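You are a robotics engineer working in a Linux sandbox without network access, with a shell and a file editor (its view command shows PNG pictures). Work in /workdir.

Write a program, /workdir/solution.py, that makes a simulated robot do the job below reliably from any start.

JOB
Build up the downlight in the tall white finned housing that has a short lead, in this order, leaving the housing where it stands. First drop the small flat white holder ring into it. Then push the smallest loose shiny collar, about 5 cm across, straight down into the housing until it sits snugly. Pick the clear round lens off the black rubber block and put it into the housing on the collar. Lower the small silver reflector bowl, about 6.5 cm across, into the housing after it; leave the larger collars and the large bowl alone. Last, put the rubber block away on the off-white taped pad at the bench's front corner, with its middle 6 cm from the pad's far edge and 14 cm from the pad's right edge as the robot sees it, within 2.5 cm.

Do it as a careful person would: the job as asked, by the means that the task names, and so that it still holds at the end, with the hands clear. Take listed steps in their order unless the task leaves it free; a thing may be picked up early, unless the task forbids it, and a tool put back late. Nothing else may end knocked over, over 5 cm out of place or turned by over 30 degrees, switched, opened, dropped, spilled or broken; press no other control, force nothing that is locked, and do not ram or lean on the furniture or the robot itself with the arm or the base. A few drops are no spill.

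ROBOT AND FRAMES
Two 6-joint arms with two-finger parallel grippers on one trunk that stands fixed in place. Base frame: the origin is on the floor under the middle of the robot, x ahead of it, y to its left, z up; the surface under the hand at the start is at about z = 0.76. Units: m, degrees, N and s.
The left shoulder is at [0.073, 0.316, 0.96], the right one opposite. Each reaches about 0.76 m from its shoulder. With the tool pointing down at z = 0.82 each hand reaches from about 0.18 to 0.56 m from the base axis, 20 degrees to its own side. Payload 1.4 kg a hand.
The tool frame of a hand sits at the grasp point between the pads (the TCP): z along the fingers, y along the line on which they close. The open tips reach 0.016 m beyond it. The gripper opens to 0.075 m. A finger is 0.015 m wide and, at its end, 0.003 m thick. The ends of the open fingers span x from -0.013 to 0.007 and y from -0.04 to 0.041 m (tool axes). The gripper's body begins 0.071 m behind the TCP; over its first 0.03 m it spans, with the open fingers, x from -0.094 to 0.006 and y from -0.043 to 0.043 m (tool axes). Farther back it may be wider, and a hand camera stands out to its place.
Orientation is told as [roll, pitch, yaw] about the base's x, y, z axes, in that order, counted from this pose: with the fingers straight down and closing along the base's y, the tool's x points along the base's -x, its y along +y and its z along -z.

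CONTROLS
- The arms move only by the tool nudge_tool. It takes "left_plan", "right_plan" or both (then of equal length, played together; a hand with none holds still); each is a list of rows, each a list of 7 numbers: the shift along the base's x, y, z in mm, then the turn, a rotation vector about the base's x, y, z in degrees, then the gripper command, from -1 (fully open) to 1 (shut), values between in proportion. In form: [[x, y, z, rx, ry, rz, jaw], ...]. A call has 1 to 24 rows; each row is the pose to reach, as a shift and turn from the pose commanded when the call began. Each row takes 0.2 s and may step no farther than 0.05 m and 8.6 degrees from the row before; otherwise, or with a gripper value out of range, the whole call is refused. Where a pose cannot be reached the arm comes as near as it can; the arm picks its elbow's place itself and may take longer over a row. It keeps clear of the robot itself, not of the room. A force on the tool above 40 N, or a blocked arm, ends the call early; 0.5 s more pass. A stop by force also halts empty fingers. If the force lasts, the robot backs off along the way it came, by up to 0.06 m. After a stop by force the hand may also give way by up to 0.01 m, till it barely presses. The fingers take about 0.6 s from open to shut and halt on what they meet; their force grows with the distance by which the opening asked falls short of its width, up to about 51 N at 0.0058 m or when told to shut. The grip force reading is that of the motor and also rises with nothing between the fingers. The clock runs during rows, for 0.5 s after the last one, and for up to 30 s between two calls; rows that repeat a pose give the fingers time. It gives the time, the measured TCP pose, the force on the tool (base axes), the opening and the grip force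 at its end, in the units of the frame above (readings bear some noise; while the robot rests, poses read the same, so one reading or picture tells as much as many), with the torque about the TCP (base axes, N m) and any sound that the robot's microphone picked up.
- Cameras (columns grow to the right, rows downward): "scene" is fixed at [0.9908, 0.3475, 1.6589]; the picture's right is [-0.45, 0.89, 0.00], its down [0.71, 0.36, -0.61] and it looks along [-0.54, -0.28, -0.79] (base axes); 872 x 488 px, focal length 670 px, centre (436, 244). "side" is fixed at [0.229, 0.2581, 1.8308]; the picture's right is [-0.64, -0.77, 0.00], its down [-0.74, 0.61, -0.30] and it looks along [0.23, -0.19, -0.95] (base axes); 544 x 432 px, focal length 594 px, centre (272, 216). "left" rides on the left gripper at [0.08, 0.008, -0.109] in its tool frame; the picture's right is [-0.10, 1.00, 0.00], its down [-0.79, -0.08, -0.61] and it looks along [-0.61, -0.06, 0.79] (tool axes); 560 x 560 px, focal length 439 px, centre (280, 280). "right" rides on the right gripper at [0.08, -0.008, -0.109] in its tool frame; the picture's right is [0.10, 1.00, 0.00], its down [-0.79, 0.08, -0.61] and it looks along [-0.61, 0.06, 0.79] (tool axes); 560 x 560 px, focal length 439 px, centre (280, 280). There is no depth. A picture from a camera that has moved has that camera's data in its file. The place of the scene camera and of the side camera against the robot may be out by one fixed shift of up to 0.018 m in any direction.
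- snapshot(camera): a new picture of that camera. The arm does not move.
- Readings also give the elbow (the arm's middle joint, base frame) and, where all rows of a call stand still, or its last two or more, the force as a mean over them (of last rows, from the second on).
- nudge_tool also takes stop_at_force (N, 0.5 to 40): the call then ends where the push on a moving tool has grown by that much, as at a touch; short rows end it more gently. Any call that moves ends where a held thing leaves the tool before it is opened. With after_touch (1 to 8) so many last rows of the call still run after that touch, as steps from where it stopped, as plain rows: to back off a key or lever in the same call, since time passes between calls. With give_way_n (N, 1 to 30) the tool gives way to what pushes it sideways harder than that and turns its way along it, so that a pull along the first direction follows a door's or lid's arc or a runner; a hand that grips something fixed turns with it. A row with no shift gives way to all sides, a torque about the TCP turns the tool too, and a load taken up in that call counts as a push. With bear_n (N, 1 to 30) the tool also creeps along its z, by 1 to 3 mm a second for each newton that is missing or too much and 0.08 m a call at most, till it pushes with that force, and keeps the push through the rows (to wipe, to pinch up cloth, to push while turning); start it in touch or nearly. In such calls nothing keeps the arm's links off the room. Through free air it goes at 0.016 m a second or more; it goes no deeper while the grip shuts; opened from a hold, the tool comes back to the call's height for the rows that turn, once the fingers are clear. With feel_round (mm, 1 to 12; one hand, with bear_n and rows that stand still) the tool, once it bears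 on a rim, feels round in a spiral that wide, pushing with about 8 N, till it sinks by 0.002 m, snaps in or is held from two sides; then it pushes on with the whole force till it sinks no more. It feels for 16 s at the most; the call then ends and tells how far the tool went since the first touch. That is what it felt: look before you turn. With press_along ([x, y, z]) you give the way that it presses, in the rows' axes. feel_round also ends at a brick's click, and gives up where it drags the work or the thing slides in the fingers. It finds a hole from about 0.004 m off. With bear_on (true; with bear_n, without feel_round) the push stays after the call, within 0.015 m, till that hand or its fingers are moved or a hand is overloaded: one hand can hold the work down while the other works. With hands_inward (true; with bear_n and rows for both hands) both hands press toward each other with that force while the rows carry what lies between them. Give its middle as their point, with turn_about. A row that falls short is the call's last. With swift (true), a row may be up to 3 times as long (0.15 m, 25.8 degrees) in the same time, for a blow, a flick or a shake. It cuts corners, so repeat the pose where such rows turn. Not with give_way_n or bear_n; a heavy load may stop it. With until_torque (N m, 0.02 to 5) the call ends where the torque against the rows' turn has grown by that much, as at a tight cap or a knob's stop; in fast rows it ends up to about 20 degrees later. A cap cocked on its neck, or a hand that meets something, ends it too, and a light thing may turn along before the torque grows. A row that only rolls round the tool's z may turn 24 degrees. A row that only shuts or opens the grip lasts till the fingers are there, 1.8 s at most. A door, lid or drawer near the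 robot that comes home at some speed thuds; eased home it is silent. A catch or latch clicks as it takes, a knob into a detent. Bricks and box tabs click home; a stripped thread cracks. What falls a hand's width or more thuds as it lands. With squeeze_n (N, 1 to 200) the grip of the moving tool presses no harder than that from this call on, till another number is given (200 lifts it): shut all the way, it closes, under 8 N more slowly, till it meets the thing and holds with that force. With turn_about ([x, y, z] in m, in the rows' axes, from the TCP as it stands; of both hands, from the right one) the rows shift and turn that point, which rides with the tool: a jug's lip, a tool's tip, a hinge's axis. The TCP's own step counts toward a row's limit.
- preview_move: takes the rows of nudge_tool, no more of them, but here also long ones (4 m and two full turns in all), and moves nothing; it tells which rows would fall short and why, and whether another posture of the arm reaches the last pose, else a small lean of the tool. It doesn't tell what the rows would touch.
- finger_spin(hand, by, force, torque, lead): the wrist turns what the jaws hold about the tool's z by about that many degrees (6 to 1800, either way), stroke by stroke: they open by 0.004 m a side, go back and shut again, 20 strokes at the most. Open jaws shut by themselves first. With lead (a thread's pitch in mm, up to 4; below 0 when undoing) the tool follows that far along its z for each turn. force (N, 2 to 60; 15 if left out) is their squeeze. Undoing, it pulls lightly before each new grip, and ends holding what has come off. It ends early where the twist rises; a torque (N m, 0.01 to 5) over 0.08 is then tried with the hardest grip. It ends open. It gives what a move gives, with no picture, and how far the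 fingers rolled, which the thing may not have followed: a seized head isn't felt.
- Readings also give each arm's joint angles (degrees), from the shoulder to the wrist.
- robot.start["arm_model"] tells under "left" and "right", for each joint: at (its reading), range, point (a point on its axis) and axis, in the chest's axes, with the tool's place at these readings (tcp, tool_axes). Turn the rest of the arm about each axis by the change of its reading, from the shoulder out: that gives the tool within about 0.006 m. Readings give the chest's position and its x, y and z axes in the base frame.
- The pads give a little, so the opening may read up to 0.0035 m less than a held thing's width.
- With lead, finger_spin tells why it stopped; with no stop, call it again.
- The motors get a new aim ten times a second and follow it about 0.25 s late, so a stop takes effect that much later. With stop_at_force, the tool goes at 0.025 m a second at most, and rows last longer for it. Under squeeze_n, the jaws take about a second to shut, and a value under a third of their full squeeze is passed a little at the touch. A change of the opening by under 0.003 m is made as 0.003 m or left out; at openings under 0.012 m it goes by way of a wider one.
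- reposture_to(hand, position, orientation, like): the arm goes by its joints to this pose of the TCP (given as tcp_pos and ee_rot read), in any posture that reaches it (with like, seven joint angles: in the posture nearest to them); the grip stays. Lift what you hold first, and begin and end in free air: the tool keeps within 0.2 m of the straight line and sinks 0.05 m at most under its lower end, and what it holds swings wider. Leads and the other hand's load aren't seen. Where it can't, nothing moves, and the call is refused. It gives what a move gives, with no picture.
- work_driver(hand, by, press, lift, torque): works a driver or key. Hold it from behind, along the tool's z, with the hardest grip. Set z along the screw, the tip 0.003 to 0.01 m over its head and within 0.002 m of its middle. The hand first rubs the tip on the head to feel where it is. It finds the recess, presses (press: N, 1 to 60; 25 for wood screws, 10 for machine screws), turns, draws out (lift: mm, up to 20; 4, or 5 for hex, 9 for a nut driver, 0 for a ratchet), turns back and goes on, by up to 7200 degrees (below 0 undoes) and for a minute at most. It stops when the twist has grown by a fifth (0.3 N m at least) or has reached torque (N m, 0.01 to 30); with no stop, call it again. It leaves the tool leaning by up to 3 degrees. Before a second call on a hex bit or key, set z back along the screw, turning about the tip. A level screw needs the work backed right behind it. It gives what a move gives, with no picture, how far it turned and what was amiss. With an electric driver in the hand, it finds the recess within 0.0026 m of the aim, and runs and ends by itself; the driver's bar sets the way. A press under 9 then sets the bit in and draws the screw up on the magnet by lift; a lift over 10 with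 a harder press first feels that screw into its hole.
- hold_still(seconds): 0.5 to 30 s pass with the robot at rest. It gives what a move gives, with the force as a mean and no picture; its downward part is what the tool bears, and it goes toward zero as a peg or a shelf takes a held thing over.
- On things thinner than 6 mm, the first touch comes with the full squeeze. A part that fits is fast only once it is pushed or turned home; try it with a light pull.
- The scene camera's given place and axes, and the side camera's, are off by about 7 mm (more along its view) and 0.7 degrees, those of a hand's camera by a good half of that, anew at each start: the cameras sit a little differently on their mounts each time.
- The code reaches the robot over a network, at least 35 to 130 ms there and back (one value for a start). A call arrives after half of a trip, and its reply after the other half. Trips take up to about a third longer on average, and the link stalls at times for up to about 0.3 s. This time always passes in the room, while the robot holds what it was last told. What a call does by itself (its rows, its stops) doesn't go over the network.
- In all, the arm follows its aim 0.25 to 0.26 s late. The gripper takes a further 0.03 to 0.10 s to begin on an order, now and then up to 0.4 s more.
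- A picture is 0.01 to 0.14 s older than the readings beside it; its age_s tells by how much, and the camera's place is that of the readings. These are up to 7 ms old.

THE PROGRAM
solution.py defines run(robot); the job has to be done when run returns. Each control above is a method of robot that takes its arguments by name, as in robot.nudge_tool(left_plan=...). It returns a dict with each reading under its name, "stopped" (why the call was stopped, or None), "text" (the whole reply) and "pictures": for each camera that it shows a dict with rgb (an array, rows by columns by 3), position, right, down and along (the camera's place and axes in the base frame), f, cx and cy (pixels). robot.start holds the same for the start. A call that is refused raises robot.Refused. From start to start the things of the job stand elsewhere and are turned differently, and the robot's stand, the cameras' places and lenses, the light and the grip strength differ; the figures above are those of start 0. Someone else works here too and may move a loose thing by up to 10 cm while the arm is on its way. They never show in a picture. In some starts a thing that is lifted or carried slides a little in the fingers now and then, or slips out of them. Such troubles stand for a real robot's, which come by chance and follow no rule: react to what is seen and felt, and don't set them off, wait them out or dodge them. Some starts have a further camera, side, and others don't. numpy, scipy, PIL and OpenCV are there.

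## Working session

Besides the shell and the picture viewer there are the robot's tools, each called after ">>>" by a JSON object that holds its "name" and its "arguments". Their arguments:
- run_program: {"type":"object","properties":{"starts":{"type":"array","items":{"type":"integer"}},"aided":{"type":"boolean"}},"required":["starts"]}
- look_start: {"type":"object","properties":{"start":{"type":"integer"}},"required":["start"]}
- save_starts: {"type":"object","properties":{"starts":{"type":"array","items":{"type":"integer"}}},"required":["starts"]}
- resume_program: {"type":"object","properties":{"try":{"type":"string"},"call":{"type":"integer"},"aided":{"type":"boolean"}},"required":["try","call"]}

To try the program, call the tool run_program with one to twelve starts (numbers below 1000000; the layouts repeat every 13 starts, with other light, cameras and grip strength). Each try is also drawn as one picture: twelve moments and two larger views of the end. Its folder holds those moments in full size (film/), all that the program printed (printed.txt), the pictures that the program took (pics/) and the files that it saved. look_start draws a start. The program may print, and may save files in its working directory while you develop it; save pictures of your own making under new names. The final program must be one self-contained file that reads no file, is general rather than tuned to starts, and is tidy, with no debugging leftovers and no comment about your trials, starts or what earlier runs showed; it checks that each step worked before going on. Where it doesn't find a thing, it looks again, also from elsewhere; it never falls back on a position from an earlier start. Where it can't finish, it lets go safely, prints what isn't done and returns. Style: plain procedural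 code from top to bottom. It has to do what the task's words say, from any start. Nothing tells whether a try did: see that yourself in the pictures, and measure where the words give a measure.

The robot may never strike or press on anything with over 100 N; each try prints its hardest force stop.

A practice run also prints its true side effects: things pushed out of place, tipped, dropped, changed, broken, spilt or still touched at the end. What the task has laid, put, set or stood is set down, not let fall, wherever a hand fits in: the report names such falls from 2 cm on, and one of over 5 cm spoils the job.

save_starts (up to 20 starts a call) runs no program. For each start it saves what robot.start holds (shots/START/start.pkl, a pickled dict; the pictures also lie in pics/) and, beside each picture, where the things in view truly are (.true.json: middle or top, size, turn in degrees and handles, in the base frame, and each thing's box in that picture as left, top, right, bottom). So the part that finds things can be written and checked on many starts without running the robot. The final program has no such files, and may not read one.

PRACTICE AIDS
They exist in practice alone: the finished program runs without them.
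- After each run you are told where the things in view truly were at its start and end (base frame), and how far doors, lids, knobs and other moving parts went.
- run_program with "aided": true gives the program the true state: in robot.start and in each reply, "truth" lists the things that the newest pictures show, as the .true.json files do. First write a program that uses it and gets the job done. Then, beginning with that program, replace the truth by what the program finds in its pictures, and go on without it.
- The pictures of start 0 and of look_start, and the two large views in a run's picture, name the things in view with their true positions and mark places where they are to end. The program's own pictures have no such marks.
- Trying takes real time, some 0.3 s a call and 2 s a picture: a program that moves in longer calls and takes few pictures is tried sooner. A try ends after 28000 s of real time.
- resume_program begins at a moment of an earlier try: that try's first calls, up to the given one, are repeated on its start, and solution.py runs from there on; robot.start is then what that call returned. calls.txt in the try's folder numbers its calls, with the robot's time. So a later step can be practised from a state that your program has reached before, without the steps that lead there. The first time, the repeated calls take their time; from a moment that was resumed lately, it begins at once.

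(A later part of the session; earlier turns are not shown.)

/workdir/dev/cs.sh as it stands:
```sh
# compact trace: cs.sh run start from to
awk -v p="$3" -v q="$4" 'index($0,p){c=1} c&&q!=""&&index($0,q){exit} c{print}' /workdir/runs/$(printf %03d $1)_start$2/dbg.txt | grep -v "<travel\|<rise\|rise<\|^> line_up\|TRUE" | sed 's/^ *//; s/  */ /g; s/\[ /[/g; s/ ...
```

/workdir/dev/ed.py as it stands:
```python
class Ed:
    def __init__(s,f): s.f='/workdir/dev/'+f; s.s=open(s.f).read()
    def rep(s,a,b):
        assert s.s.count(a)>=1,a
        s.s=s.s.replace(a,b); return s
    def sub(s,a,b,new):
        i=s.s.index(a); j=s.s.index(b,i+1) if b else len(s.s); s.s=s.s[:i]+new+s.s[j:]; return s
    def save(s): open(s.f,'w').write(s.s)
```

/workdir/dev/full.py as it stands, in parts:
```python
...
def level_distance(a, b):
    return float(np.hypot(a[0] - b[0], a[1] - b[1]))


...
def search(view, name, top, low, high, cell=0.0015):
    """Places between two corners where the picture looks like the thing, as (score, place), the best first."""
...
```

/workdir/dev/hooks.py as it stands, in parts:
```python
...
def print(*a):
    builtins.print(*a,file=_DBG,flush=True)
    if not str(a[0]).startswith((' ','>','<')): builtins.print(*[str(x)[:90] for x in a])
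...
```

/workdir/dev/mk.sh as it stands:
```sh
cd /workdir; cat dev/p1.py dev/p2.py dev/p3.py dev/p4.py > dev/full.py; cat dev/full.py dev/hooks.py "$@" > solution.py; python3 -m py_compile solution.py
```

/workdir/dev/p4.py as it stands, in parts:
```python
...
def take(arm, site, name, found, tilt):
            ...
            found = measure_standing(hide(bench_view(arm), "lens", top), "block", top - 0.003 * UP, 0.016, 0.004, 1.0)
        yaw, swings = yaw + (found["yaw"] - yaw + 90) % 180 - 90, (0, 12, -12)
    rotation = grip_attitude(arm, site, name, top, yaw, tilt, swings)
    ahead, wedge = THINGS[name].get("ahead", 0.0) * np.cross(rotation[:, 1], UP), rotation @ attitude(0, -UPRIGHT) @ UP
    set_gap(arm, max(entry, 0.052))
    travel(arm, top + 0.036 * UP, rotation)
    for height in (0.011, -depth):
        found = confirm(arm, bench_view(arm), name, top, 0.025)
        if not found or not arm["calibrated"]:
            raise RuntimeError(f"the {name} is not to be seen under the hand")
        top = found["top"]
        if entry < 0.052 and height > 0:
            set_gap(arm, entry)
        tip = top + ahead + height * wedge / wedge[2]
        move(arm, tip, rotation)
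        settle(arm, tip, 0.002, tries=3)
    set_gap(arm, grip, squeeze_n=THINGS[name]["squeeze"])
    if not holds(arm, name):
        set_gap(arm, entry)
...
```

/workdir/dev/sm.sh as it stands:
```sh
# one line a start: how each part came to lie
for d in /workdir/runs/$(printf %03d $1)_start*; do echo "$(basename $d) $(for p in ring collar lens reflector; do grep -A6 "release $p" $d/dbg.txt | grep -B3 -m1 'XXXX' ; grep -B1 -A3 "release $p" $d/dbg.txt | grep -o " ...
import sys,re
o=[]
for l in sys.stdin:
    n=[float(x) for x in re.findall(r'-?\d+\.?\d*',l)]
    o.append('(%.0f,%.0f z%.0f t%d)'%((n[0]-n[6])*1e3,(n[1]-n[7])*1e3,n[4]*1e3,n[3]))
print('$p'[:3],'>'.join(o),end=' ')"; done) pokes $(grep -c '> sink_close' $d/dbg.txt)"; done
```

```bash
cd /workdir; W=170 sh dev/cs.sh 50 29 "> take" "> build_in ['collar" | head -75; echo ======; W=170 sh dev/cs.sh 50 36 "> take" "> put_in" | head -50
```

```text
> take ['ring', 23] t=8.7 call=14
. 15 gap>52.0 tip [527.7 340.9 903.9] 52.0/0
[2] confirm ring [588.2 345.9 771.7] d [0.5 -2.4 1.4] tilt [1.4 -1. ] q 1.00
. 19 move<take tip [586. 345.5 780.7] 52.0/0
. 20 trim<settle tip [585.8 343.6 779.5] 52.0/0
. 21 trim<settle tip [588. 344.7 783.8] 52.0/0
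[3] confirm ring [587.4 344.1 773.3] d [0.1 -0.6 1.5] tilt [-0.1 -0.3] q 0.99
. 23 move<take tip [590. 345.9 773.1] 52.0/0
. 24 trim<settle tip [585.3 344.2 767.3] 52.0/0
. 25 trim<settle tip [586.5 344.1 767.7] 52.0/0
. 26 gap>0.0 tip [586.5 344. 767.6] 37.1/13
. 27 move<take tip [583.4 343.8 785.5] 37.1/14 rin-H [117 239] bot 776 t1
[4] see_load ring [584.3 343.7 789.7] d [0. -0.3 -1.4] tilt [0.1 0.6] q 0.85
> put_in ['ring'] t=20.2 call=28
STOPPED reposture_to stopped (left hand): the held thing left the tool; the commanded pose is now the measured one 
SOUND heard: thud
. 30 travel<line_up tip [586.2 338.8 883.8] 25.9/0 rin-H [129 239] bot 760 t0
< raised line_up RuntimeError('stopped (left hand): the held thing left the tool; the commanded pose is now the measured one')
< raised put_in RuntimeError('stopped (left hand): the held thing left the tool; the commanded pose is now the measured one')
ring: stopped (left hand): the held thing left the tool; the commanded pose is now the measured one
> let_go [] t=21.9 call=30
. 32 gap>75.0 tip [586.5 341.9 883.6] 74.6/0 rin-H [129 239] bot 760 t0
> look_inside ['ring'] t=25.7 call=32
. 33 travel<look_at tip [552.1 217.9 899.9] 74.6/0 rin-H [129 239] bot 760 t0
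[5] look_inside housing [467.7 94.6 838.8] d [1. -4.4 7.7] tilt [-1.1 0.6] q 0.89
[6] look_inside ring [464.2 93.9 797.9] d [-3. 0.2 8.1] tilt [-0.1 0.6] q 0.24
< tip [515.8 94.1 914.9] gap 74.6 None
> locate ['ring'] t=27.8 call=35
. 38 travel<look_at tip [525.5 215.3 908.5] 74.6/0 rin-H [129 239] bot 760 t0
[7] confirm ring [595.8 348.1 769. ] d [-4.2 -0.9 6. ] tilt [0.4 -0. ] q 1.00
> take ['ring', 23] t=31.7 call=40
. 41 gap>52.0 tip [533.7 338.5 902.4] 53.6/0 rin-H [129 239] bot 760 t0
[8] confirm ring [595.3 346.3 771.9] d [-0.5 -0.7 3. ] tilt [0.2 0.2] q 0.99
. 45 move<take tip [595.8 346. 784. ] 53.6/0 rin-H [129 239] bot 760 t0
[9] confirm ring [595.3 346.1 771.7] d [-0.1 -0.1 -0.3] tilt [-0.1 -0. ] q 1.00
. 47 move<take tip [594.8 345.9 767.8] 53.6/0 rin-H [129 239] bot 760 t0
. 48 gap>0.0 tip [594.5 346.2 767.3] 36.2/12 rin-H [129 239] bot 760 t0
STOPPED reposture_to stopped (left hand): the held thing left the tool; the commanded pose is now the measured one 
. 49 move<take tip [593.2 345. 783.2] 25.1/0 rin-H [130 238] bot 760 t0
< raised take RuntimeError('stopped (left hand): the held thing left the tool; the commanded pose is now the measured one')
ring: stopped (left hand): the held thing left the tool; the commanded pose is now the measured one
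> let_go [] t=41.6 call=49
. 52 gap>75.0 tip [593.5 345.1 877.5] 74.6/0 rin-H [130 238] bot 760 t0
> look_inside ['ring'] t=46.2 call=52
. 53 travel<look_at tip [555.1 219.1 895.6] 74.6/0 rin-H [130 238] bot 760 t0
[10] look_inside housing [468.2 94.5 838.4] d [1.5 -4.4 7.3] tilt [-1. 0.6] q 0.88
[11] look_inside ring [467.1 87.2 796.7] d [-0.6 -6.5 7.4] tilt [0.1 -0.1] q 0.27
< tip [516. 95.2 914.1] gap 74.6 None
> locate ['ring'] t=48.4 call=55
. 58 travel<look_at tip [525.4 216. 908.7] 74.6/0 rin-H [130 238] bot 760 t0
[12] confirm ring [596.5 346.8 768.9] d [-3.5 -0.7 5.9] tilt [0.3 0. ] q 1.00
> take ['ring', 23] t=52.2 call=60
. 61 gap>52.0 tip [535.3 337.9 904.4] 53.6/0 rin-H [130 238] bot 760 t0
[13] confirm ring [596.7 344.5 772.2] d [0.2 -1.4 3.3] tilt [0. -0.1] q 1.00
. 65 move<take tip [596.7 344.4 783. ] 53.6/0 rin-H [130 238] bot 760 t0
[14] confirm ring [596.2 342.3 771.5] d [-0.4 -2.2 -0.7] tilt [-0.1 0.1] q 1.00
. 67 move<take tip [596.4 343.2 768.4] 53.6/0 rin-H [130 238] bot 760 t0
. 68 gap>0.0 tip [596. 343.5 767.3] 36.2/12 rin-H [131 239] bot 760 t0
. 69 move<take tip [592. 343.7 781.8] 36.0/12 rin-H [127 239] bot 772 t2
[15] see_load ring [592.2 344.7 788.5] d [-0.2 2.1 2.5] tilt [0.4 2.1] q 0.81
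> put_in ['ring'] t=61.9 call=70
. 72 travel<line_up tip [560.7 282.5 877. ] 36.0/12 rin-H [97 179] bot 868 t1
. 73 travel<line_up tip [529.5 221.7 877. ] 36.0/11 rin-H [66 119] bot 868 t2
. 74 travel<line_up tip [497.8 159.7 876.4] 36.0/12 rin-H [34 59] bot 867 t2
[16] see_load ring [466.9 96.2 851. ] d [-0.6 -1.3 -0.9] tilt [0.6 0.2] q 0.97
[17] rim [464. 95.3 835. ] d [-2.7 -3.7 3.9] tilt [-2.4 1.4] q 0.97
. 78 trim<line_up tip [464.4 98. 837.5] 36.0/11 rin-H [2 0] bot 829 t3
[18] see_load ring [464.2 97.2 843.4] d [0. 0. 0.] tilt [3.2 -0.2] q 1.00
[19] rim [465.1 96.5 834.6] d [0.4 0.1 -0.3] tilt [-0.1 -0.1] q 0.97
> sink_loose [] t=68.1 call=79
. 80 move<sink_loose tip [464.4 98.1 811.2] 35.8/10 rin-H [2 0] bot 802 t5
[20] rim [465. 96.2 834.4] d [-0.1 -0.3 -0.2] tilt [-0. -0.1] q 0.80
. 82 trim<sink_loose tip [464. 98. 810.7] 35.8/11 rin-H [2 0] bot 802 t5
[21] rim [464.9 96.2 834.5] d [-0.1 -0.1 0.1] tilt [0.1 0. ] q 0.82
. 84 trim<sink_loose tip [465.1 96.6 810.9] 35.8/11 rin-H [3 -2] bot 802 t4
======
> take ['ring', 23] t=10.5 call=15
. 16 gap>52.0 tip [517.4 282.5 902.6] 52.0/0
[2] confirm ring [577.3 271.8 763.7] d [0.5 -0.1 0.2] tilt [0.3 0.9] q 1.00
. 20 move<take tip [576.1 271.6 773.1] 52.0/0
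[3] confirm ring [623.3 238.8 765.3] d [45.3 -32.7 1.6] tilt [-0. 0.5] q 0.99
. 22 move<take tip [622.3 238.8 761.8] 52.0/0
. 23 gap>0.0 tip [624.3 236. 762.8] 0.0/23
. 24 gap>52.0 tip [623.1 236. 760.6] 52.0/0
< raised take RuntimeError('the fingers missed the ring')
ring: the fingers missed the ring
> let_go [] t=22.8 call=24
. 27 gap>75.0 tip [625.6 236.4 880.6] 75.1/0
> look_inside ['ring'] t=27.4 call=27
[4] look_inside housing [515.8 44.2 827.9] d [0.7 -4.9 -0.7] tilt [-1.2 -1. ] q 0.92
[5] look_inside ring [512.6 39.1 788.4] d [-4. -4.1 9.5] tilt [0.3 -0.3] q 0.26
< tip [556. 46.2 916.7] gap 75.1 None
> locate ['ring'] t=28.8 call=29
. 32 travel<look_at tip [552.7 150.2 904.2] 75.1/0
[6] confirm ring [629.3 243.7 766. ] d [-2.2 -0.3 3. ] tilt [0.1 -0.5] q 0.98
> take ['ring', 25] t=33.0 call=34
. 35 gap>52.0 tip [546.5 253.1 891.2] 50.9/0
[7] confirm ring [628.8 243.1 764.4] d [0.7 -0.4 -0.8] tilt [-0. -0.5] q 1.00
. 39 move<take tip [629.9 242.4 778.5] 50.9/0
. 40 trim<settle tip [625.8 244.4 775.2] 50.9/0
. 41 trim<settle tip [627.7 241. 774.9] 50.9/0
. 42 trim<settle tip [628. 244. 775.3] 50.9/0
[8] confirm ring [628.2 241.7 764.3] d [-0.1 -1.4 -0.2] tilt [0.1 -0.1] q 0.99
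. 44 move<take tip [630.1 242.1 764.3] 50.9/0
. 45 trim<settle tip [629.3 241.4 761. ] 50.9/0
. 46 gap>0.0 tip [630.3 240. 760.2] 36.7/14
. 47 move<take tip [629. 240.5 777.9] 36.7/14 rin-H [114 194] bot 777 t1
[9] see_load ring [626.8 241. 783.1] d [-0.1 -1.1 1.2] tilt [0.9 1.4] q 0.79
```

```bash
cd /workdir; python3 - <<'E'
import glob,re,numpy as np
ds=[]
for f in sorted(glob.glob('runs/04[3-9]*/dbg.txt')+glob.glob('runs/05*/dbg.txt')):
    n=None
    for l in open(f):
        if l.startswith('> take'): n=0
        elif l.startswith(('> ','< ')) and not 'calibrate' in l and not l.startswith('<  tip'): n=None
        elif n is not None and ' confirm ' in l:
            d=[float(x) for x in re.search(r' d \[([^]]*)\]',l).group(1).split()]
            ds.append((round(np.hypot(*d[:2]),1),n,f[5:16],l.split()[2])); n+=1
print(len(ds),sorted(ds)[-10:])
E
cd dev; python3 - <<'E'
from ed import Ed
e=Ed('p4.py')
e.rep('''        if not found or not arm["calibrated"]:
            raise RuntimeError(f"the {name} is not to be seen under the hand")
''','''        if not found or level_distance(found["top"], top) > 0.015 or not arm["calibrated"]:
            raise RuntimeError(f"the {name} is not to be seen under the hand")
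''')
e.save()
E
cd ..; sh dev/mk.sh
```

```text
208 [(np.float64(7.3), 0, '046_start39', 'block'), (np.float64(8.5), 0, '043_start17', 'lens'), (np.float64(8.5), 0, '046_start17', 'lens'), (np.float64(9.0), 0, '046_start33', 'ring'), (np.float64(9.8), 0, '050_start30', 'lens'), (np.float64(10.1), 0, '046_start32', 'lens'), (np.float64(18.1), 1, '050_start34', 'block'), (np.float64(38.2), 1, '043_start27', 'reflector'), (np.float64(42.0), 0, '050_start34', 'block'), (np.float64(55.9), 1, '050_start36', 'ring')]
```

>>> {"name": "run_program", "arguments": {"starts": [37,38,40,41,45,46,52,58], "aided": true}}

```text
start 37: the program ran to its end; ended at 197 s after 215 calls; force stops 0; side effects: none; picture: runs/051_start37/film.png
truly, at the start (base frame, m): holder ring middle [0.493, 0.3, 0.762], turned -178.0 degrees; downlight housing middle [0.543, 0.145, 0.794], turned 35.0 degrees; reflector collar middle [0.36, 0.04, 0.774], turned -90.0 degrees; first housing mouth top [0.543, 0.145, 0.775], turned 43.0 degrees; lens middle [0.34, 0.14, 0.785], turned -90.0 degrees; reflector middle [0.38, 0.24, 0.776], turned -90.0 degrees; rubber block middle [0.34, 0.14, 0.772], turned -90.0 degrees; taped work pad top [0.334, -0.182, 0.762], turned -90.0 degrees; right driver bit middle [0.325, -0.305, 0.917], turned to -0.0 degrees (shut 0.0, open 360.0); tape roll middle [0.449, -0.368, 0.786], turned -90.0 degrees; right torque collar middle [0.325, -0.305, 0.971], turned to 60.0 degrees (shut 0.0, open 200.0); right start lever middle [0.338, -0.326, 1.057], turned to -0.0 degrees (shut 0.0, open 4.0); LED test bulb middle [0.367, -0.501, 0.69], turned 0.0 degrees; rail light plug middle [0.504, -0.511, 0.701], turned 180.0 degrees; electric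 screwdriver middle [0.326, -0.305, 1.085], turned -60.0 degrees; tissue paper middle [0.264, -0.215, 0.762], its own corners [[0.224, -0.196, 0.762], [0.245, -0.255, 0.762], [0.303, -0.233, 0.762], [0.282, -0.175, 0.762]], 100% lying open
truly, at the end (base frame, m): holder ring middle [0.543, 0.145, 0.778], turned 155.0 degrees; downlight housing middle [0.543, 0.145, 0.794], turned 35.0 degrees; reflector collar middle [0.544, 0.145, 0.79], turned -63.0 degrees; first housing mouth top [0.543, 0.145, 0.775], turned 43.0 degrees; lens middle [0.544, 0.145, 0.805], turned -106.0 degrees; reflector middle [0.543, 0.145, 0.812], turned -97.0 degrees; rubber block middle [0.407, -0.187, 0.774], turned -143.0 degrees; taped work pad top [0.334, -0.182, 0.762], turned -90.0 degrees; right driver bit middle [0.325, -0.305, 0.917], turned to -0.0 degrees (shut 0.0, open 360.0); tape roll middle [0.449, -0.368, 0.786], turned -90.0 degrees; right torque collar middle [0.325, -0.305, 0.971], turned to 60.0 degrees (shut 0.0, open 200.0); right start lever middle [0.338, -0.326, 1.057], turned to -0.0 degrees (shut 0.0, open 4.0); LED test bulb middle [0.367, -0.501, 0.69], turned 0.0 degrees; rail light plug middle [0.504, -0.511, 0.701], turned 180.0 degrees; electric screwdriver middle [0.326, -0.305, 1.085], turned -60.0 degrees; tissue paper middle [0.264, -0.215, 0.762], its own corners [[0.224, -0.196, 0.762], [0.245, -0.255, 0.762], [0.303, -0.233, 0.762], [0.282, -0.175, 0.762]], 100% lying open
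truly, parts that move: right driver bit turns from 0 (shut) to 360 (open) degrees: -0 at the start, -0 to -0 on the way, -0 at the end; right torque collar turns from 0 (shut) to 200 (open) degrees: 60 at the start, 60 to 60 on the way, 60 at the end; right start lever turns from 0 (shut) to 4 (open) degrees: -0 at the start, -0 to -0 on the way, -0 at the end
done
calls 215 pics 64 real 221 s cpu 16

start 38: the program ran to its end; ended at 186 s after 219 calls; force stops 0; side effects: none; picture: runs/051_start38/film.png
truly, at the start (base frame, m): holder ring middle [0.437, 0.376, 0.762], turned 149.0 degrees; downlight housing middle [0.575, 0.148, 0.794], turned 71.0 degrees; reflector collar middle [0.41, 0.09, 0.774], turned -90.0 degrees; first housing mouth top [0.575, 0.148, 0.775], turned 79.0 degrees; lens middle [0.39, 0.19, 0.785], turned -90.0 degrees; reflector middle [0.43, 0.29, 0.776], turned -90.0 degrees; rubber block middle [0.39, 0.19, 0.772], turned -90.0 degrees; taped work pad top [0.384, -0.132, 0.762], turned -90.0 degrees; right torque collar middle [0.375, -0.255, 0.971], turned to 60.0 degrees (shut 0.0, open 200.0); electric screwdriver middle [0.376, -0.255, 1.085], turned -60.0 degrees; right driver bit middle [0.374, -0.255, 0.917], turned to -0.0 degrees (shut 0.0, open 360.0); right start lever middle [0.388, -0.276, 1.057], turned to -0.0 degrees (shut 0.0, open 4.0); tissue paper middle [0.314, -0.165, 0.762], its own corners [[0.274, -0.146, 0.762], [0.295, -0.205, 0.762], [0.353, -0.183, 0.762], [0.332, -0.125, 0.762]], 100% lying open; tissue paper middle [0.36, 0.406, 0.762], its own corners [[0.351, 0.403, 0.764], [0.356, 0.397, 0.76], [0.369, 0.408, 0.76], [0.363, 0.415, 0.76]], 100% lying open; small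 downlight housing middle [0.541, -0.119, 0.783], turned -90.0 degrees; screw middle [0.587, -0.019, 0.764], turned -66.0 degrees
truly, at the end (base frame, m): holder ring middle [0.576, 0.148, 0.778], turned 56.0 degrees; downlight housing middle [0.575, 0.148, 0.794], turned 72.0 degrees; reflector collar middle [0.576, 0.148, 0.79], turned -75.0 degrees; first housing mouth top [0.575, 0.148, 0.775], turned 80.0 degrees; lens middle [0.575, 0.149, 0.805], turned -101.0 degrees; reflector middle [0.574, 0.148, 0.812], turned -105.0 degrees; rubber block middle [0.45, -0.146, 0.774], turned -134.0 degrees; taped work pad top [0.384, -0.132, 0.762], turned -90.0 degrees; electric screwdriver middle [0.376, -0.255, 1.085], turned -60.0 degrees; right start lever middle [0.388, -0.276, 1.057], turned to -0.0 degrees (shut 0.0, open 4.0); right torque collar middle [0.375, -0.255, 0.971], turned to 60.0 degrees (shut 0.0, open 200.0); right driver bit middle [0.374, -0.255, 0.917], turned to -0.0 degrees (shut 0.0, open 360.0); tissue paper middle [0.314, -0.165, 0.762], its own corners [[0.274, -0.146, 0.762], [0.295, -0.205, 0.762], [0.353, -0.183, 0.762], [0.332, -0.125, 0.762]], 100% lying open; tissue paper middle [0.36, 0.406, 0.762], its own corners [[0.351, 0.403, 0.764], [0.356, 0.397, 0.76], [0.369, 0.408, 0.76], [0.363, 0.415, 0.76]], 100% lying open
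truly, parts that move: right torque collar turns from 0 (shut) to 200 (open) degrees: 60 at the start, 60 to 60 on the way, 60 at the end; right driver bit turns from 0 (shut) to 360 (open) degrees: -0 at the start, -0 to -0 on the way, -0 at the end; right start lever turns from 0 (shut) to 4 (open) degrees: -0 at the start, -0 to -0 on the way, -0 at the end
done
calls 219 pics 65 real 214 s cpu 16

start 40: the program ran to its end; ended at 198 s after 230 calls; force stops 0; side effects: none; picture: runs/051_start40/film.png
truly, at the start (base frame, m): holder ring middle [0.569, 0.35, 0.762], turned 107.0 degrees; downlight housing middle [0.547, 0.088, 0.794], turned -76.0 degrees; reflector collar middle [0.36, 0.04, 0.774], turned -90.0 degrees; first housing mouth top [0.547, 0.088, 0.775], turned -68.0 degrees; reflector middle [0.38, 0.24, 0.776], turned -90.0 degrees; rubber block middle [0.34, 0.14, 0.772], turned -90.0 degrees; taped work pad top [0.334, -0.182, 0.762], turned -90.0 degrees; right driver bit middle [0.325, -0.305, 0.917], turned to -0.0 degrees (shut 0.0, open 360.0); tape roll middle [0.449, -0.368, 0.786], turned -90.0 degrees; right torque collar middle [0.325, -0.305, 0.971], turned to 60.0 degrees (shut 0.0, open 200.0); right start lever middle [0.338, -0.326, 1.057], turned to -0.0 degrees (shut 0.0, open 4.0); LED test bulb middle [0.367, -0.501, 0.69], turned 0.0 degrees; electric screwdriver middle [0.326, -0.305, 1.085], turned -60.0 degrees; rail light plug middle [0.504, -0.511, 0.701], turned 180.0 degrees; tissue paper middle [0.264, -0.215, 0.762], its own corners [[0.224, -0.196, 0.762], [0.245, -0.255, 0.762], [0.303, -0.233, 0.762], [0.282, -0.175, 0.762]], 100% lying open; test lamp switch middle [0.56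, -0.519, 0.703], turned to -11.0 degrees (shut -11.0, open 11.0)
truly, at the end (base frame, m): holder ring middle [0.551, 0.087, 0.778], turned 74.0 degrees; downlight housing middle [0.547, 0.088, 0.794], turned -75.0 degrees; reflector collar middle [0.552, 0.088, 0.79], turned -71.0 degrees; first housing mouth top [0.547, 0.088, 0.775], turned -67.0 degrees; lens middle [0.549, 0.087, 0.805], turned -112.0 degrees; reflector middle [0.547, 0.088, 0.812], turned -102.0 degrees; rubber block middle [0.407, -0.192, 0.774], turned -145.0 degrees; taped work pad top [0.334, -0.182, 0.762], turned -90.0 degrees; right driver bit middle [0.325, -0.305, 0.917], turned to -0.0 degrees (shut 0.0, open 360.0); tape roll middle [0.449, -0.368, 0.786], turned -90.0 degrees; right torque collar middle [0.325, -0.305, 0.971], turned to 60.0 degrees (shut 0.0, open 200.0); right start lever middle [0.338, -0.326, 1.057], turned to -0.0 degrees (shut 0.0, open 4.0); LED test bulb middle [0.367, -0.501, 0.69], turned 0.0 degrees; electric screwdriver middle [0.326, -0.305, 1.085], turned -60.0 degrees; rail light plug middle [0.504, -0.511, 0.701], turned 180.0 degrees; tissue paper middle [0.264, -0.215, 0.762], its own corners [[0.224, -0.196, 0.762], [0.245, -0.255, 0.762], [0.303, -0.233, 0.762], [0.282, -0.175, 0.762]], 100% lying open
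truly, parts that move: right driver bit turns from 0 (shut) to 360 (open) degrees: -0 at the start, -0 to -0 on the way, -0 at the end; right torque collar turns from 0 (shut) to 200 (open) degrees: 60 at the start, 60 to 60 on the way, 60 at the end; right start lever turns from 0 (shut) to 4 (open) degrees: -0 at the start, -0 to -0 on the way, -0 at the end; test lamp switch turns from -11 (shut) to 11 (open) degrees: -11 at the start, -11 to -11 on the way, -11 at the end
done
calls 230 pics 68 real 227 s cpu 16

start 41: the program ran to its end; ended at 204 s after 244 calls; force stops 0; side effects: none; picture: runs/051_start41/film.png
truly, at the start (base frame, m): holder ring middle [0.56, 0.179, 0.762], turned 91.0 degrees; downlight housing middle [0.489, 0.065, 0.794], turned -85.0 degrees; reflector collar middle [0.36, 0.04, 0.774], turned -90.0 degrees; first housing mouth top [0.489, 0.065, 0.775], turned -77.0 degrees; lens middle [0.34, 0.14, 0.785], turned -90.0 degrees; reflector middle [0.38, 0.24, 0.776], turned -90.0 degrees; rubber block middle [0.34, 0.14, 0.772], turned -90.0 degrees; taped work pad top [0.334, -0.182, 0.762], turned -90.0 degrees; right torque collar middle [0.325, -0.305, 0.971], turned to 60.0 degrees (shut 0.0, open 200.0); electric screwdriver middle [0.326, -0.305, 1.085], turned -60.0 degrees; right driver bit middle [0.324, -0.305, 0.917], turned to -0.0 degrees (shut 0.0, open 360.0); right start lever middle [0.338, -0.326, 1.057], turned to -0.0 degrees (shut 0.0, open 4.0); tissue paper middle [0.31, 0.356, 0.762], its own corners [[0.301, 0.353, 0.764], [0.306, 0.347, 0.76], [0.319, 0.358, 0.76], [0.313, 0.365, 0.76]], 100% lying open; tissue paper middle [0.264, -0.215, 0.762], its own corners [[0.224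, -0.196, 0.762], [0.245, -0.255, 0.762], [0.303, -0.233, 0.762], [0.282, -0.175, 0.762]], 100% lying open; lead connector middle [0.403, 0.077, 0.763], turned -115.0 degrees; downlight lead middle [0.439, 0.063, 0.764]
truly, at the end (base frame, m): holder ring middle [0.49, 0.066, 0.778], turned 92.0 degrees; downlight housing middle [0.489, 0.065, 0.794], turned -85.0 degrees; reflector collar middle [0.49, 0.067, 0.79], turned -77.0 degrees; first housing mouth top [0.489, 0.065, 0.775], turned -77.0 degrees; lens middle [0.492, 0.067, 0.805], turned -117.0 degrees; reflector middle [0.489, 0.066, 0.812], turned -107.0 degrees; rubber block middle [0.404, -0.195, 0.774], turned -144.0 degrees; taped work pad top [0.334, -0.182, 0.762], turned -90.0 degrees; electric screwdriver middle [0.326, -0.305, 1.085], turned -60.0 degrees; right start lever middle [0.338, -0.326, 1.057], turned to -0.0 degrees (shut 0.0, open 4.0); right torque collar middle [0.325, -0.305, 0.971], turned to 60.0 degrees (shut 0.0, open 200.0); right driver bit middle [0.324, -0.305, 0.917], turned to -0.0 degrees (shut 0.0, open 360.0); tissue paper middle [0.264, -0.215, 0.762], its own corners [[0.224, -0.196, 0.762], [0.245, -0.255, 0.762], [0.303, -0.233, 0.762], [0.282, -0.175, 0.762]], 100% lying open; tissue paper middle [0.31, 0.356, 0.762], its own corners [[0.301, 0.353, 0.764], [0.306, 0.347, 0.76], [0.319, 0.358, 0.76], [0.313, 0.365, 0.76]], 100% lying open; small downlight housing middle [0.491, -0.169, 0.783], turned -90.0 degrees; tape roll middle [0.449, -0.369, 0.786], turned -90.0 degrees
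truly, parts that move: right torque collar turns from 0 (shut) to 200 (open) degrees: 60 at the start, 60 to 60 on the way, 60 at the end; right driver bit turns from 0 (shut) to 360 (open) degrees: -0 at the start, -0 to -0 on the way, -0 at the end; right start lever turns from 0 (shut) to 4 (open) degrees: -0 at the start, -0 to -0 on the way, -0 at the end
ring: the ring is not to be seen under the hand
done
calls 244 pics 74 real 241 s cpu 19

start 45: the program ran to its end; ended at 214 s after 254 calls; force stops 0; side effects: none; picture: runs/051_start45/film.png
truly, at the start (base frame, m): holder ring middle [0.515, 0.127, 0.762], turned 3.0 degrees; downlight housing middle [0.593, 0.011, 0.794], turned -10.0 degrees; reflector collar middle [0.41, -0.06, 0.774], turned -90.0 degrees; first housing mouth top [0.593, 0.011, 0.775], turned -2.0 degrees; lens middle [0.39, 0.04, 0.785], turned -90.0 degrees; reflector middle [0.43, 0.14, 0.776], turned -90.0 degrees; rubber block middle [0.39, 0.04, 0.772], turned -90.0 degrees; taped work pad top [0.384, -0.282, 0.762], turned -90.0 degrees; right torque collar middle [0.375, -0.405, 0.971], turned to 60.0 degrees (shut 0.0, open 200.0); electric screwdriver middle [0.376, -0.405, 1.085], turned -60.0 degrees; right driver bit middle [0.374, -0.405, 0.917], turned to -0.0 degrees (shut 0.0, open 360.0); right start lever middle [0.388, -0.426, 1.057], turned to -0.0 degrees (shut 0.0, open 4.0); tissue paper middle [0.313, -0.315, 0.762], its own corners [[0.274, -0.296, 0.762], [0.295, -0.355, 0.762], [0.353, -0.333, 0.762], [0.332, -0.275, 0.762]], 100% lying open; large reflector collar middle [0.418, 0.602, 0.78], turned -22.0 degrees; tissue paper middle [0.36, 0.256, 0.762], its own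 corners [[0.351, 0.253, 0.764], [0.356, 0.247, 0.76], [0.369, 0.258, 0.76], [0.363, 0.265, 0.76]], 100% lying open; small downlight housing middle [0.541, -0.269, 0.783], turned -90.0 degrees
truly, at the end (base frame, m): holder ring middle [0.591, 0.013, 0.778], turned -5.0 degrees; downlight housing middle [0.592, 0.011, 0.794], turned -10.0 degrees; reflector collar middle [0.591, 0.014, 0.79], turned -72.0 degrees; first housing mouth top [0.592, 0.011, 0.775], turned -2.0 degrees; lens middle [0.593, 0.013, 0.805], turned -120.0 degrees; reflector middle [0.592, 0.012, 0.812], turned -105.0 degrees; rubber block middle [0.458, -0.299, 0.774], turned -90.0 degrees; taped work pad top [0.384, -0.282, 0.762], turned -90.0 degrees; electric screwdriver middle [0.376, -0.405, 1.085], turned -60.0 degrees; right torque collar middle [0.375, -0.405, 0.971], turned to 60.0 degrees (shut 0.0, open 200.0); right start lever middle [0.388, -0.426, 1.057], turned to -0.0 degrees (shut 0.0, open 4.0); right driver bit middle [0.374, -0.405, 0.917], turned to -0.0 degrees (shut 0.0, open 360.0); tissue paper middle [0.313, -0.315, 0.762], its own corners [[0.274, -0.296, 0.762], [0.295, -0.355, 0.762], [0.353, -0.333, 0.762], [0.332, -0.275, 0.762]], 100% lying open; tissue paper middle [0.36, 0.256, 0.762], its own corners [[0.351, 0.253, 0.764], [0.356, 0.247, 0.76], [0.369, 0.258, 0.76], [0.363, 0.265, 0.76]], 100% lying open; large reflector collar middle [0.418, 0.602, 0.78], turned -22.0 degrees
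truly, parts that move: right torque collar turns from 0 (shut) to 200 (open) degrees: 60 at the start, 60 to 60 on the way, 60 at the end; right driver bit turns from 0 (shut) to 360 (open) degrees: -0 at the start, -0 to -0 on the way, -0 at the end; right start lever turns from 0 (shut) to 4 (open) degrees: -0 at the start, -0 to -0 on the way, -0 at the end; first housing left screw turns from 1800 (shut) to 0 (open) degrees: -0 at the start, -0 to -0 on the way, -0 at the end
reflector: the reflector is not to be seen under the hand
done
calls 254 pics 79 real 257 s cpu 18

start 46: the program ran to its end; ended at 217 s after 237 calls; force stops 0; side effects: none; picture: runs/051_start46/film.png
truly, at the start (base frame, m): holder ring middle [0.6, 0.202, 0.762], turned -92.0 degrees; downlight housing middle [0.597, 0.033, 0.794], turned 115.0 degrees; reflector collar middle [0.41, -0.01, 0.774], turned -90.0 degrees; first housing mouth top [0.597, 0.033, 0.775], turned 123.0 degrees; lens middle [0.39, 0.09, 0.785], turned -90.0 degrees; reflector middle [0.43, 0.19, 0.776], turned -90.0 degrees; rubber block middle [0.39, 0.09, 0.772], turned -90.0 degrees; taped work pad top [0.384, -0.232, 0.762], turned -90.0 degrees; right torque collar middle [0.375, -0.355, 0.971], turned to 60.0 degrees (shut 0.0, open 200.0); electric screwdriver middle [0.376, -0.355, 1.085], turned -60.0 degrees; right driver bit middle [0.374, -0.355, 0.917], turned to -0.0 degrees (shut 0.0, open 360.0); tissue paper middle [0.314, -0.265, 0.762], its own corners [[0.274, -0.246, 0.762], [0.295, -0.305, 0.762], [0.353, -0.283, 0.762], [0.332, -0.225, 0.762]], 100% lying open; right start lever middle [0.388, -0.376, 1.057], turned to -0.0 degrees (shut 0.0, open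 4.0); right direction switch middle [0.354, -0.368, 1.143], slid to -0.0 (shut 0.0, open 0.01); tissue paper middle [0.36, 0.306, 0.762], its own corners [[0.351, 0.303, 0.764], [0.356, 0.297, 0.76], [0.369, 0.308, 0.76], [0.363, 0.315, 0.76]], 100% lying open; large reflector collar middle [0.418, 0.652, 0.78], turned -22.0 degrees
truly, at the end (base frame, m): holder ring middle [0.6, 0.031, 0.778], turned -88.0 degrees; downlight housing middle [0.597, 0.033, 0.794], turned 115.0 degrees; reflector collar middle [0.601, 0.031, 0.79], turned -74.0 degrees; first housing mouth top [0.597, 0.033, 0.775], turned 123.0 degrees; lens middle [0.602, 0.032, 0.805], turned -114.0 degrees; reflector middle [0.597, 0.033, 0.812], turned -100.0 degrees; rubber block middle [0.442, -0.243, 0.774], turned -83.0 degrees; taped work pad top [0.384, -0.232, 0.762], turned -90.0 degrees; right direction switch middle [0.354, -0.368, 1.143], slid to -0.0 (shut 0.0, open 0.01); electric screwdriver middle [0.376, -0.355, 1.085], turned -60.0 degrees; right torque collar middle [0.375, -0.355, 0.971], turned to 60.0 degrees (shut 0.0, open 200.0); right start lever middle [0.388, -0.376, 1.057], turned to -0.0 degrees (shut 0.0, open 4.0); right driver bit middle [0.374, -0.355, 0.917], turned to -0.0 degrees (shut 0.0, open 360.0); tissue paper middle [0.314, -0.265, 0.762], its own corners [[0.274, -0.246, 0.762], [0.295, -0.305, 0.762], [0.353, -0.283, 0.762], [0.332, -0.225, 0.762]], 100% lying open; tissue paper middle [0.36, 0.306, 0.762], its own corners [[0.351, 0.303, 0.764], [0.356, 0.297, 0.76], [0.369, 0.308, 0.76], [0.363, 0.315, 0.76]], 100% lying open
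truly, parts that move: right torque collar turns from 0 (shut) to 200 (open) degrees: 60 at the start, 60 to 60 on the way, 60 at the end; right driver bit turns from 0 (shut) to 360 (open) degrees: -0 at the start, -0 to -0 on the way, -0 at the end; right start lever turns from 0 (shut) to 4 (open) degrees: -0 at the start, -0 to -0 on the way, -0 at the end; right direction switch slides from 0 (shut) to 10 (open) mm: -0 at the start, -0 to -0 on the way, -0 at the end; first housing right screw turns from 1800 (shut) to 0 (open) degrees: -0 at the start, -0 to -0 on the way, -0 at the end
done
calls 237 pics 72 real 245 s cpu 17

start 52: the program ran to its end; ended at 202 s after 241 calls; force stops 0; side effects: none; picture: runs/051_start52/film.png
truly, at the start (base frame, m): holder ring middle [0.568, 0.358, 0.762], turned 149.0 degrees; downlight housing middle [0.655, 0.204, 0.794], turned -23.0 degrees; reflector collar middle [0.46, 0.14, 0.774], turned -90.0 degrees; first housing mouth top [0.655, 0.204, 0.775], turned -15.0 degrees; lens middle [0.44, 0.24, 0.785], turned -90.0 degrees; reflector middle [0.48, 0.34, 0.776], turned -90.0 degrees; rubber block middle [0.44, 0.24, 0.772], turned -90.0 degrees; taped work pad top [0.434, -0.082, 0.762], turned -90.0 degrees; right driver bit middle [0.425, -0.205, 0.917], turned to -0.0 degrees (shut 0.0, open 360.0); right torque collar middle [0.425, -0.205, 0.971], turned to 60.0 degrees (shut 0.0, open 200.0); tape roll middle [0.549, -0.268, 0.786], turned -90.0 degrees; right start lever middle [0.438, -0.226, 1.057], turned to -0.0 degrees (shut 0.0, open 4.0); tissue paper middle [0.364, -0.115, 0.762], its own corners [[0.324, -0.096, 0.762], [0.345, -0.155, 0.762], [0.403, -0.133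, 0.762], [0.382, -0.075, 0.762]], 100% lying open; LED test bulb middle [0.467, -0.401, 0.69], turned 0.0 degrees; electric screwdriver middle [0.426, -0.205, 1.085], turned -60.0 degrees; rail light plug middle [0.604, -0.411, 0.701], turned 180.0 degrees
truly, at the end (base frame, m): downlight housing middle [0.655, 0.204, 0.794], turned -23.0 degrees; reflector collar middle [0.655, 0.205, 0.79], turned -77.0 degrees; first housing mouth top [0.655, 0.204, 0.775], turned -15.0 degrees; lens middle [0.658, 0.206, 0.805], turned -98.0 degrees; reflector middle [0.655, 0.204, 0.812], turned -106.0 degrees; rubber block middle [0.508, -0.098, 0.774], turned -131.0 degrees; taped work pad top [0.434, -0.082, 0.762], turned -90.0 degrees; right driver bit middle [0.425, -0.205, 0.917], turned to -0.0 degrees (shut 0.0, open 360.0); right torque collar middle [0.425, -0.205, 0.971], turned to 60.0 degrees (shut 0.0, open 200.0); tape roll middle [0.549, -0.268, 0.786], turned -90.0 degrees; right start lever middle [0.438, -0.226, 1.057], turned to -0.0 degrees (shut 0.0, open 4.0); tissue paper middle [0.364, -0.115, 0.762], its own corners [[0.324, -0.096, 0.762], [0.345, -0.155, 0.762], [0.403, -0.133, 0.762], [0.382, -0.075, 0.762]], 100% lying open; LED test bulb middle [0.467, -0.401, 0.69], turned 0.0 degrees; electric screwdriver middle [0.426, -0.205, 1.085], turned -60.0 degrees; rail light plug middle [0.604, -0.411, 0.701], turned 180.0 degrees; small downlight housing middle [0.591, -0.069, 0.783], turned -90.0 degrees
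truly, parts that move: right driver bit turns from 0 (shut) to 360 (open) degrees: -0 at the start, -0 to -0 on the way, -0 at the end; right torque collar turns from 0 (shut) to 200 (open) degrees: 60 at the start, 60 to 60 on the way, 60 at the end; right start lever turns from 0 (shut) to 4 (open) degrees: -0 at the start, -0 to -0 on the way, -0 at the end; first housing left screw turns from 1800 (shut) to 0 (open) degrees: -0 at the start, -0 to -0 on the way, -0 at the end
done
calls 241 pics 77 real 236 s cpu 18

start 58: the program ran to its end; ended at 183 s after 215 calls; force stops 0; side effects: none; picture: runs/051_start58/film.png
truly, at the start (base frame, m): holder ring middle [0.515, 0.127, 0.762], turned 3.0 degrees; downlight housing middle [0.593, 0.011, 0.794], turned -10.0 degrees; reflector collar middle [0.41, -0.06, 0.774], turned -90.0 degrees; first housing mouth top [0.593, 0.011, 0.775], turned -2.0 degrees; lens middle [0.39, 0.04, 0.785], turned -90.0 degrees; reflector middle [0.43, 0.14, 0.776], turned -90.0 degrees; rubber block middle [0.39, 0.04, 0.772], turned -90.0 degrees; taped work pad top [0.384, -0.282, 0.762], turned -90.0 degrees; right torque collar middle [0.375, -0.405, 0.971], turned to 60.0 degrees (shut 0.0, open 200.0); tissue paper middle [0.36, 0.256, 0.762], its own corners [[0.351, 0.253, 0.764], [0.356, 0.247, 0.76], [0.369, 0.258, 0.76], [0.363, 0.265, 0.76]], 100% lying open; electric screwdriver middle [0.376, -0.405, 1.085], turned -60.0 degrees; right driver bit middle [0.374, -0.405, 0.917], turned to -0.0 degrees (shut 0.0, open 360.0); right start lever middle [0.388, -0.426, 1.057], turned to -0.0 degrees (shut 0.0, open 4.0); tissue paper middle [0.313, -0.315, 0.762], its own corners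 [[0.274, -0.296, 0.762], [0.295, -0.355, 0.762], [0.353, -0.333, 0.762], [0.332, -0.275, 0.762]], 100% lying open; small downlight housing middle [0.541, -0.269, 0.783], turned -90.0 degrees; lead connector middle [0.559, -0.069, 0.763], turned -40.0 degrees
truly, at the end (base frame, m): holder ring middle [0.592, 0.009, 0.778], turned -8.0 degrees; downlight housing middle [0.593, 0.011, 0.794], turned -11.0 degrees; reflector collar middle [0.592, 0.01, 0.79], turned -75.0 degrees; first housing mouth top [0.593, 0.011, 0.775], turned -3.0 degrees; lens middle [0.596, 0.01, 0.805], turned -121.0 degrees; reflector middle [0.593, 0.011, 0.812], turned -96.0 degrees; rubber block middle [0.456, -0.301, 0.774], turned -90.0 degrees; taped work pad top [0.384, -0.282, 0.762], turned -90.0 degrees; electric screwdriver middle [0.376, -0.405, 1.085], turned -60.0 degrees; right torque collar middle [0.375, -0.405, 0.971], turned to 60.0 degrees (shut 0.0, open 200.0); right start lever middle [0.388, -0.426, 1.057], turned to -0.0 degrees (shut 0.0, open 4.0); right driver bit middle [0.374, -0.405, 0.917], turned to -0.0 degrees (shut 0.0, open 360.0); tissue paper middle [0.36, 0.256, 0.762], its own corners [[0.351, 0.253, 0.764], [0.356, 0.247, 0.76], [0.369, 0.258, 0.76], [0.363, 0.265, 0.76]], 100% lying open; tissue paper middle [0.313, -0.315, 0.762], its own corners [[0.274, -0.296, 0.762], [0.295, -0.355, 0.762], [0.353, -0.333, 0.762], [0.332, -0.275, 0.762]], 100% lying open; large reflector collar middle [0.418, 0.602, 0.78], turned -22.0 degrees
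truly, parts that move: right torque collar turns from 0 (shut) to 200 (open) degrees: 60 at the start, 60 to 60 on the way, 60 at the end; right driver bit turns from 0 (shut) to 360 (open) degrees: -0 at the start, -0 to -0 on the way, -0 at the end; right start lever turns from 0 (shut) to 4 (open) degrees: -0 at the start, -0 to -0 on the way, -0 at the end; first housing left screw turns from 1800 (shut) to 0 (open) degrees: -0 at the start, -0 to -0 on the way, -0 at the end
done
calls 215 pics 65 real 214 s cpu 16
```

```bash
cd /workdir; sh dev/sm.sh 51; grep -H "^\(ring\|collar\|lens\|reflector\|block\):" runs/0[2-5]*/dbg.txt | sed 's/runs\///; s/\/dbg.txt//' | cut -c1-100 | awk -F: '{k=$2":"substr($3":"$4,1,55); a[k]=a[k]" "$1} END{for(k in a) print k, "<=", a[k]}' | sed 's/_start/./g' | sort | cut -c1-330
```

```text
051_start37 rin (1,0 z802 t3)>(0,0 z776 t0) col (2,0 z809 t3)>(1,0 z776 t0) len (1,0 z804 t2)>(1,0 z804 t0) ref (0,0 z794 t1)>(0,0 z794 t1)  pokes 1
051_start38 rin (1,0 z797 t2)>(1,0 z776 t0) col (2,-1 z808 t1)>(2,-1 z776 t0) len (1,0 z804 t1)>(1,0 z804 t0) ref (-1,0 z795 t1)>(-1,0 z795 t1)  pokes 1
051_start40 rin (5,-2 z799 t2)>(4,-1 z776 t0) col (4,-1 z809 t1)>(4,-1 z776 t0) len (2,-1 z804 t0)>(2,-1 z804 t0) ref (0,0 z794 t2)  pokes 1
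051_start41 rin (2,0 z802 t2)>(1,0 z776 t0) col (0,2 z810 t2)>(1,1 z776 t0) len (3,3 z810 t1)>(4,1 z804 t0) ref (0,1 z795 t1)>(0,1 z795 t1)  pokes 1
051_start45 rin (-1,1 z800 t1)>(-1,1 z776 t0) col (0,2 z812 t1)>(-1,2 z776 t0) len (1,2 z809 t1)>(1,2 z804 t0) ref (0,1 z794 t2)>(0,1 z794 t2)  pokes 1
051_start46 rin (2,-2 z804 t2)>(3,-2 z776 t0) col (4,-1 z807 t1)>(4,-2 z776 t0) len (3,-1 z806 t1)>(5,-1 z804 t0) ref (0,0 z795 t1)>(0,0 z795 t1)  pokes 1
051_start52 rin (1,0 z799 t2)>(1,0 z776 t0) col (0,1 z809 t2)>(0,1 z776 t0) len (3,0 z810 t1)>(3,2 z804 t0) ref (0,0 z795 t1)>(0,0 z795 t1)  pokes 1
051_start58 rin (-1,-2 z804 t1)>(-1,-2 z776 t0) col (0,-2 z811 t1)>(0,-1 z776 t0) len (3,-1 z807 t0)>(4,-1 z804 t0) ref (0,0 z795 t1)>(0,0 z795 t1)  pokes 1
block: the block sits badly in the fingers: <=  026.2 026.2 026.3 026.3
collar: stopped (left hand): the held thing left the tool; the <=  028.8
collar: the collar sits badly in the fingers: <=  026.2 026.2 026.5 026.5
collar: the housing is not to be seen under the hand: <=  020.0 020.1
lens: the fingers would not let go of the lens: <=  043.17
lens: the lens sits badly in the fingers: <=  026.2 026.2 026.4 026.4 026.5 026.7 028.3
lens: the lens would not line up with the housing: <=  021.0 021.0
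reflector: it found no way there; nothing moved: <=  028.3 028.3 028.3 028.3 028.3 043.27 043.27 043.27 043.27 043.27 043.27 043.27
reflector: the fingers missed the reflector: <=  028.9 031.13 035.26 046.39
reflector: the housing is not to be seen: <=  020.6
reflector: the reflector hangs askew: <=  025.6
reflector: the reflector is no longer in the fingers: <=  026.3 028.10
reflector: the reflector is not to be seen under the hand: <=  031.19 031.21 035.18 035.26 043.27 051.45
reflector: the reflector sits badly in the fingers: <=  020.6 026.4 026.5 046.39
reflector: the reflector would not go into the housing: <=  020.6 020.6 025.6
reflector: the reflector would not line up with the housing: <=  025.6 025.6 035.22 046.32 046.32 046.33
ring: stopped (left hand): the held thing left the tool; the <=  020.1 028.9 031.25 031.25 035.18 035.22 043.16 043.17 043.28 046.33 050.29 050.29
ring: the fingers missed the ring: <=  031.25 050.36
ring: the ring is not to be seen under the hand: <=  021.0 035.17 035.22 035.22 035.22 035.22 051.41
ring: the ring sits badly in the fingers: <=  026.2
```

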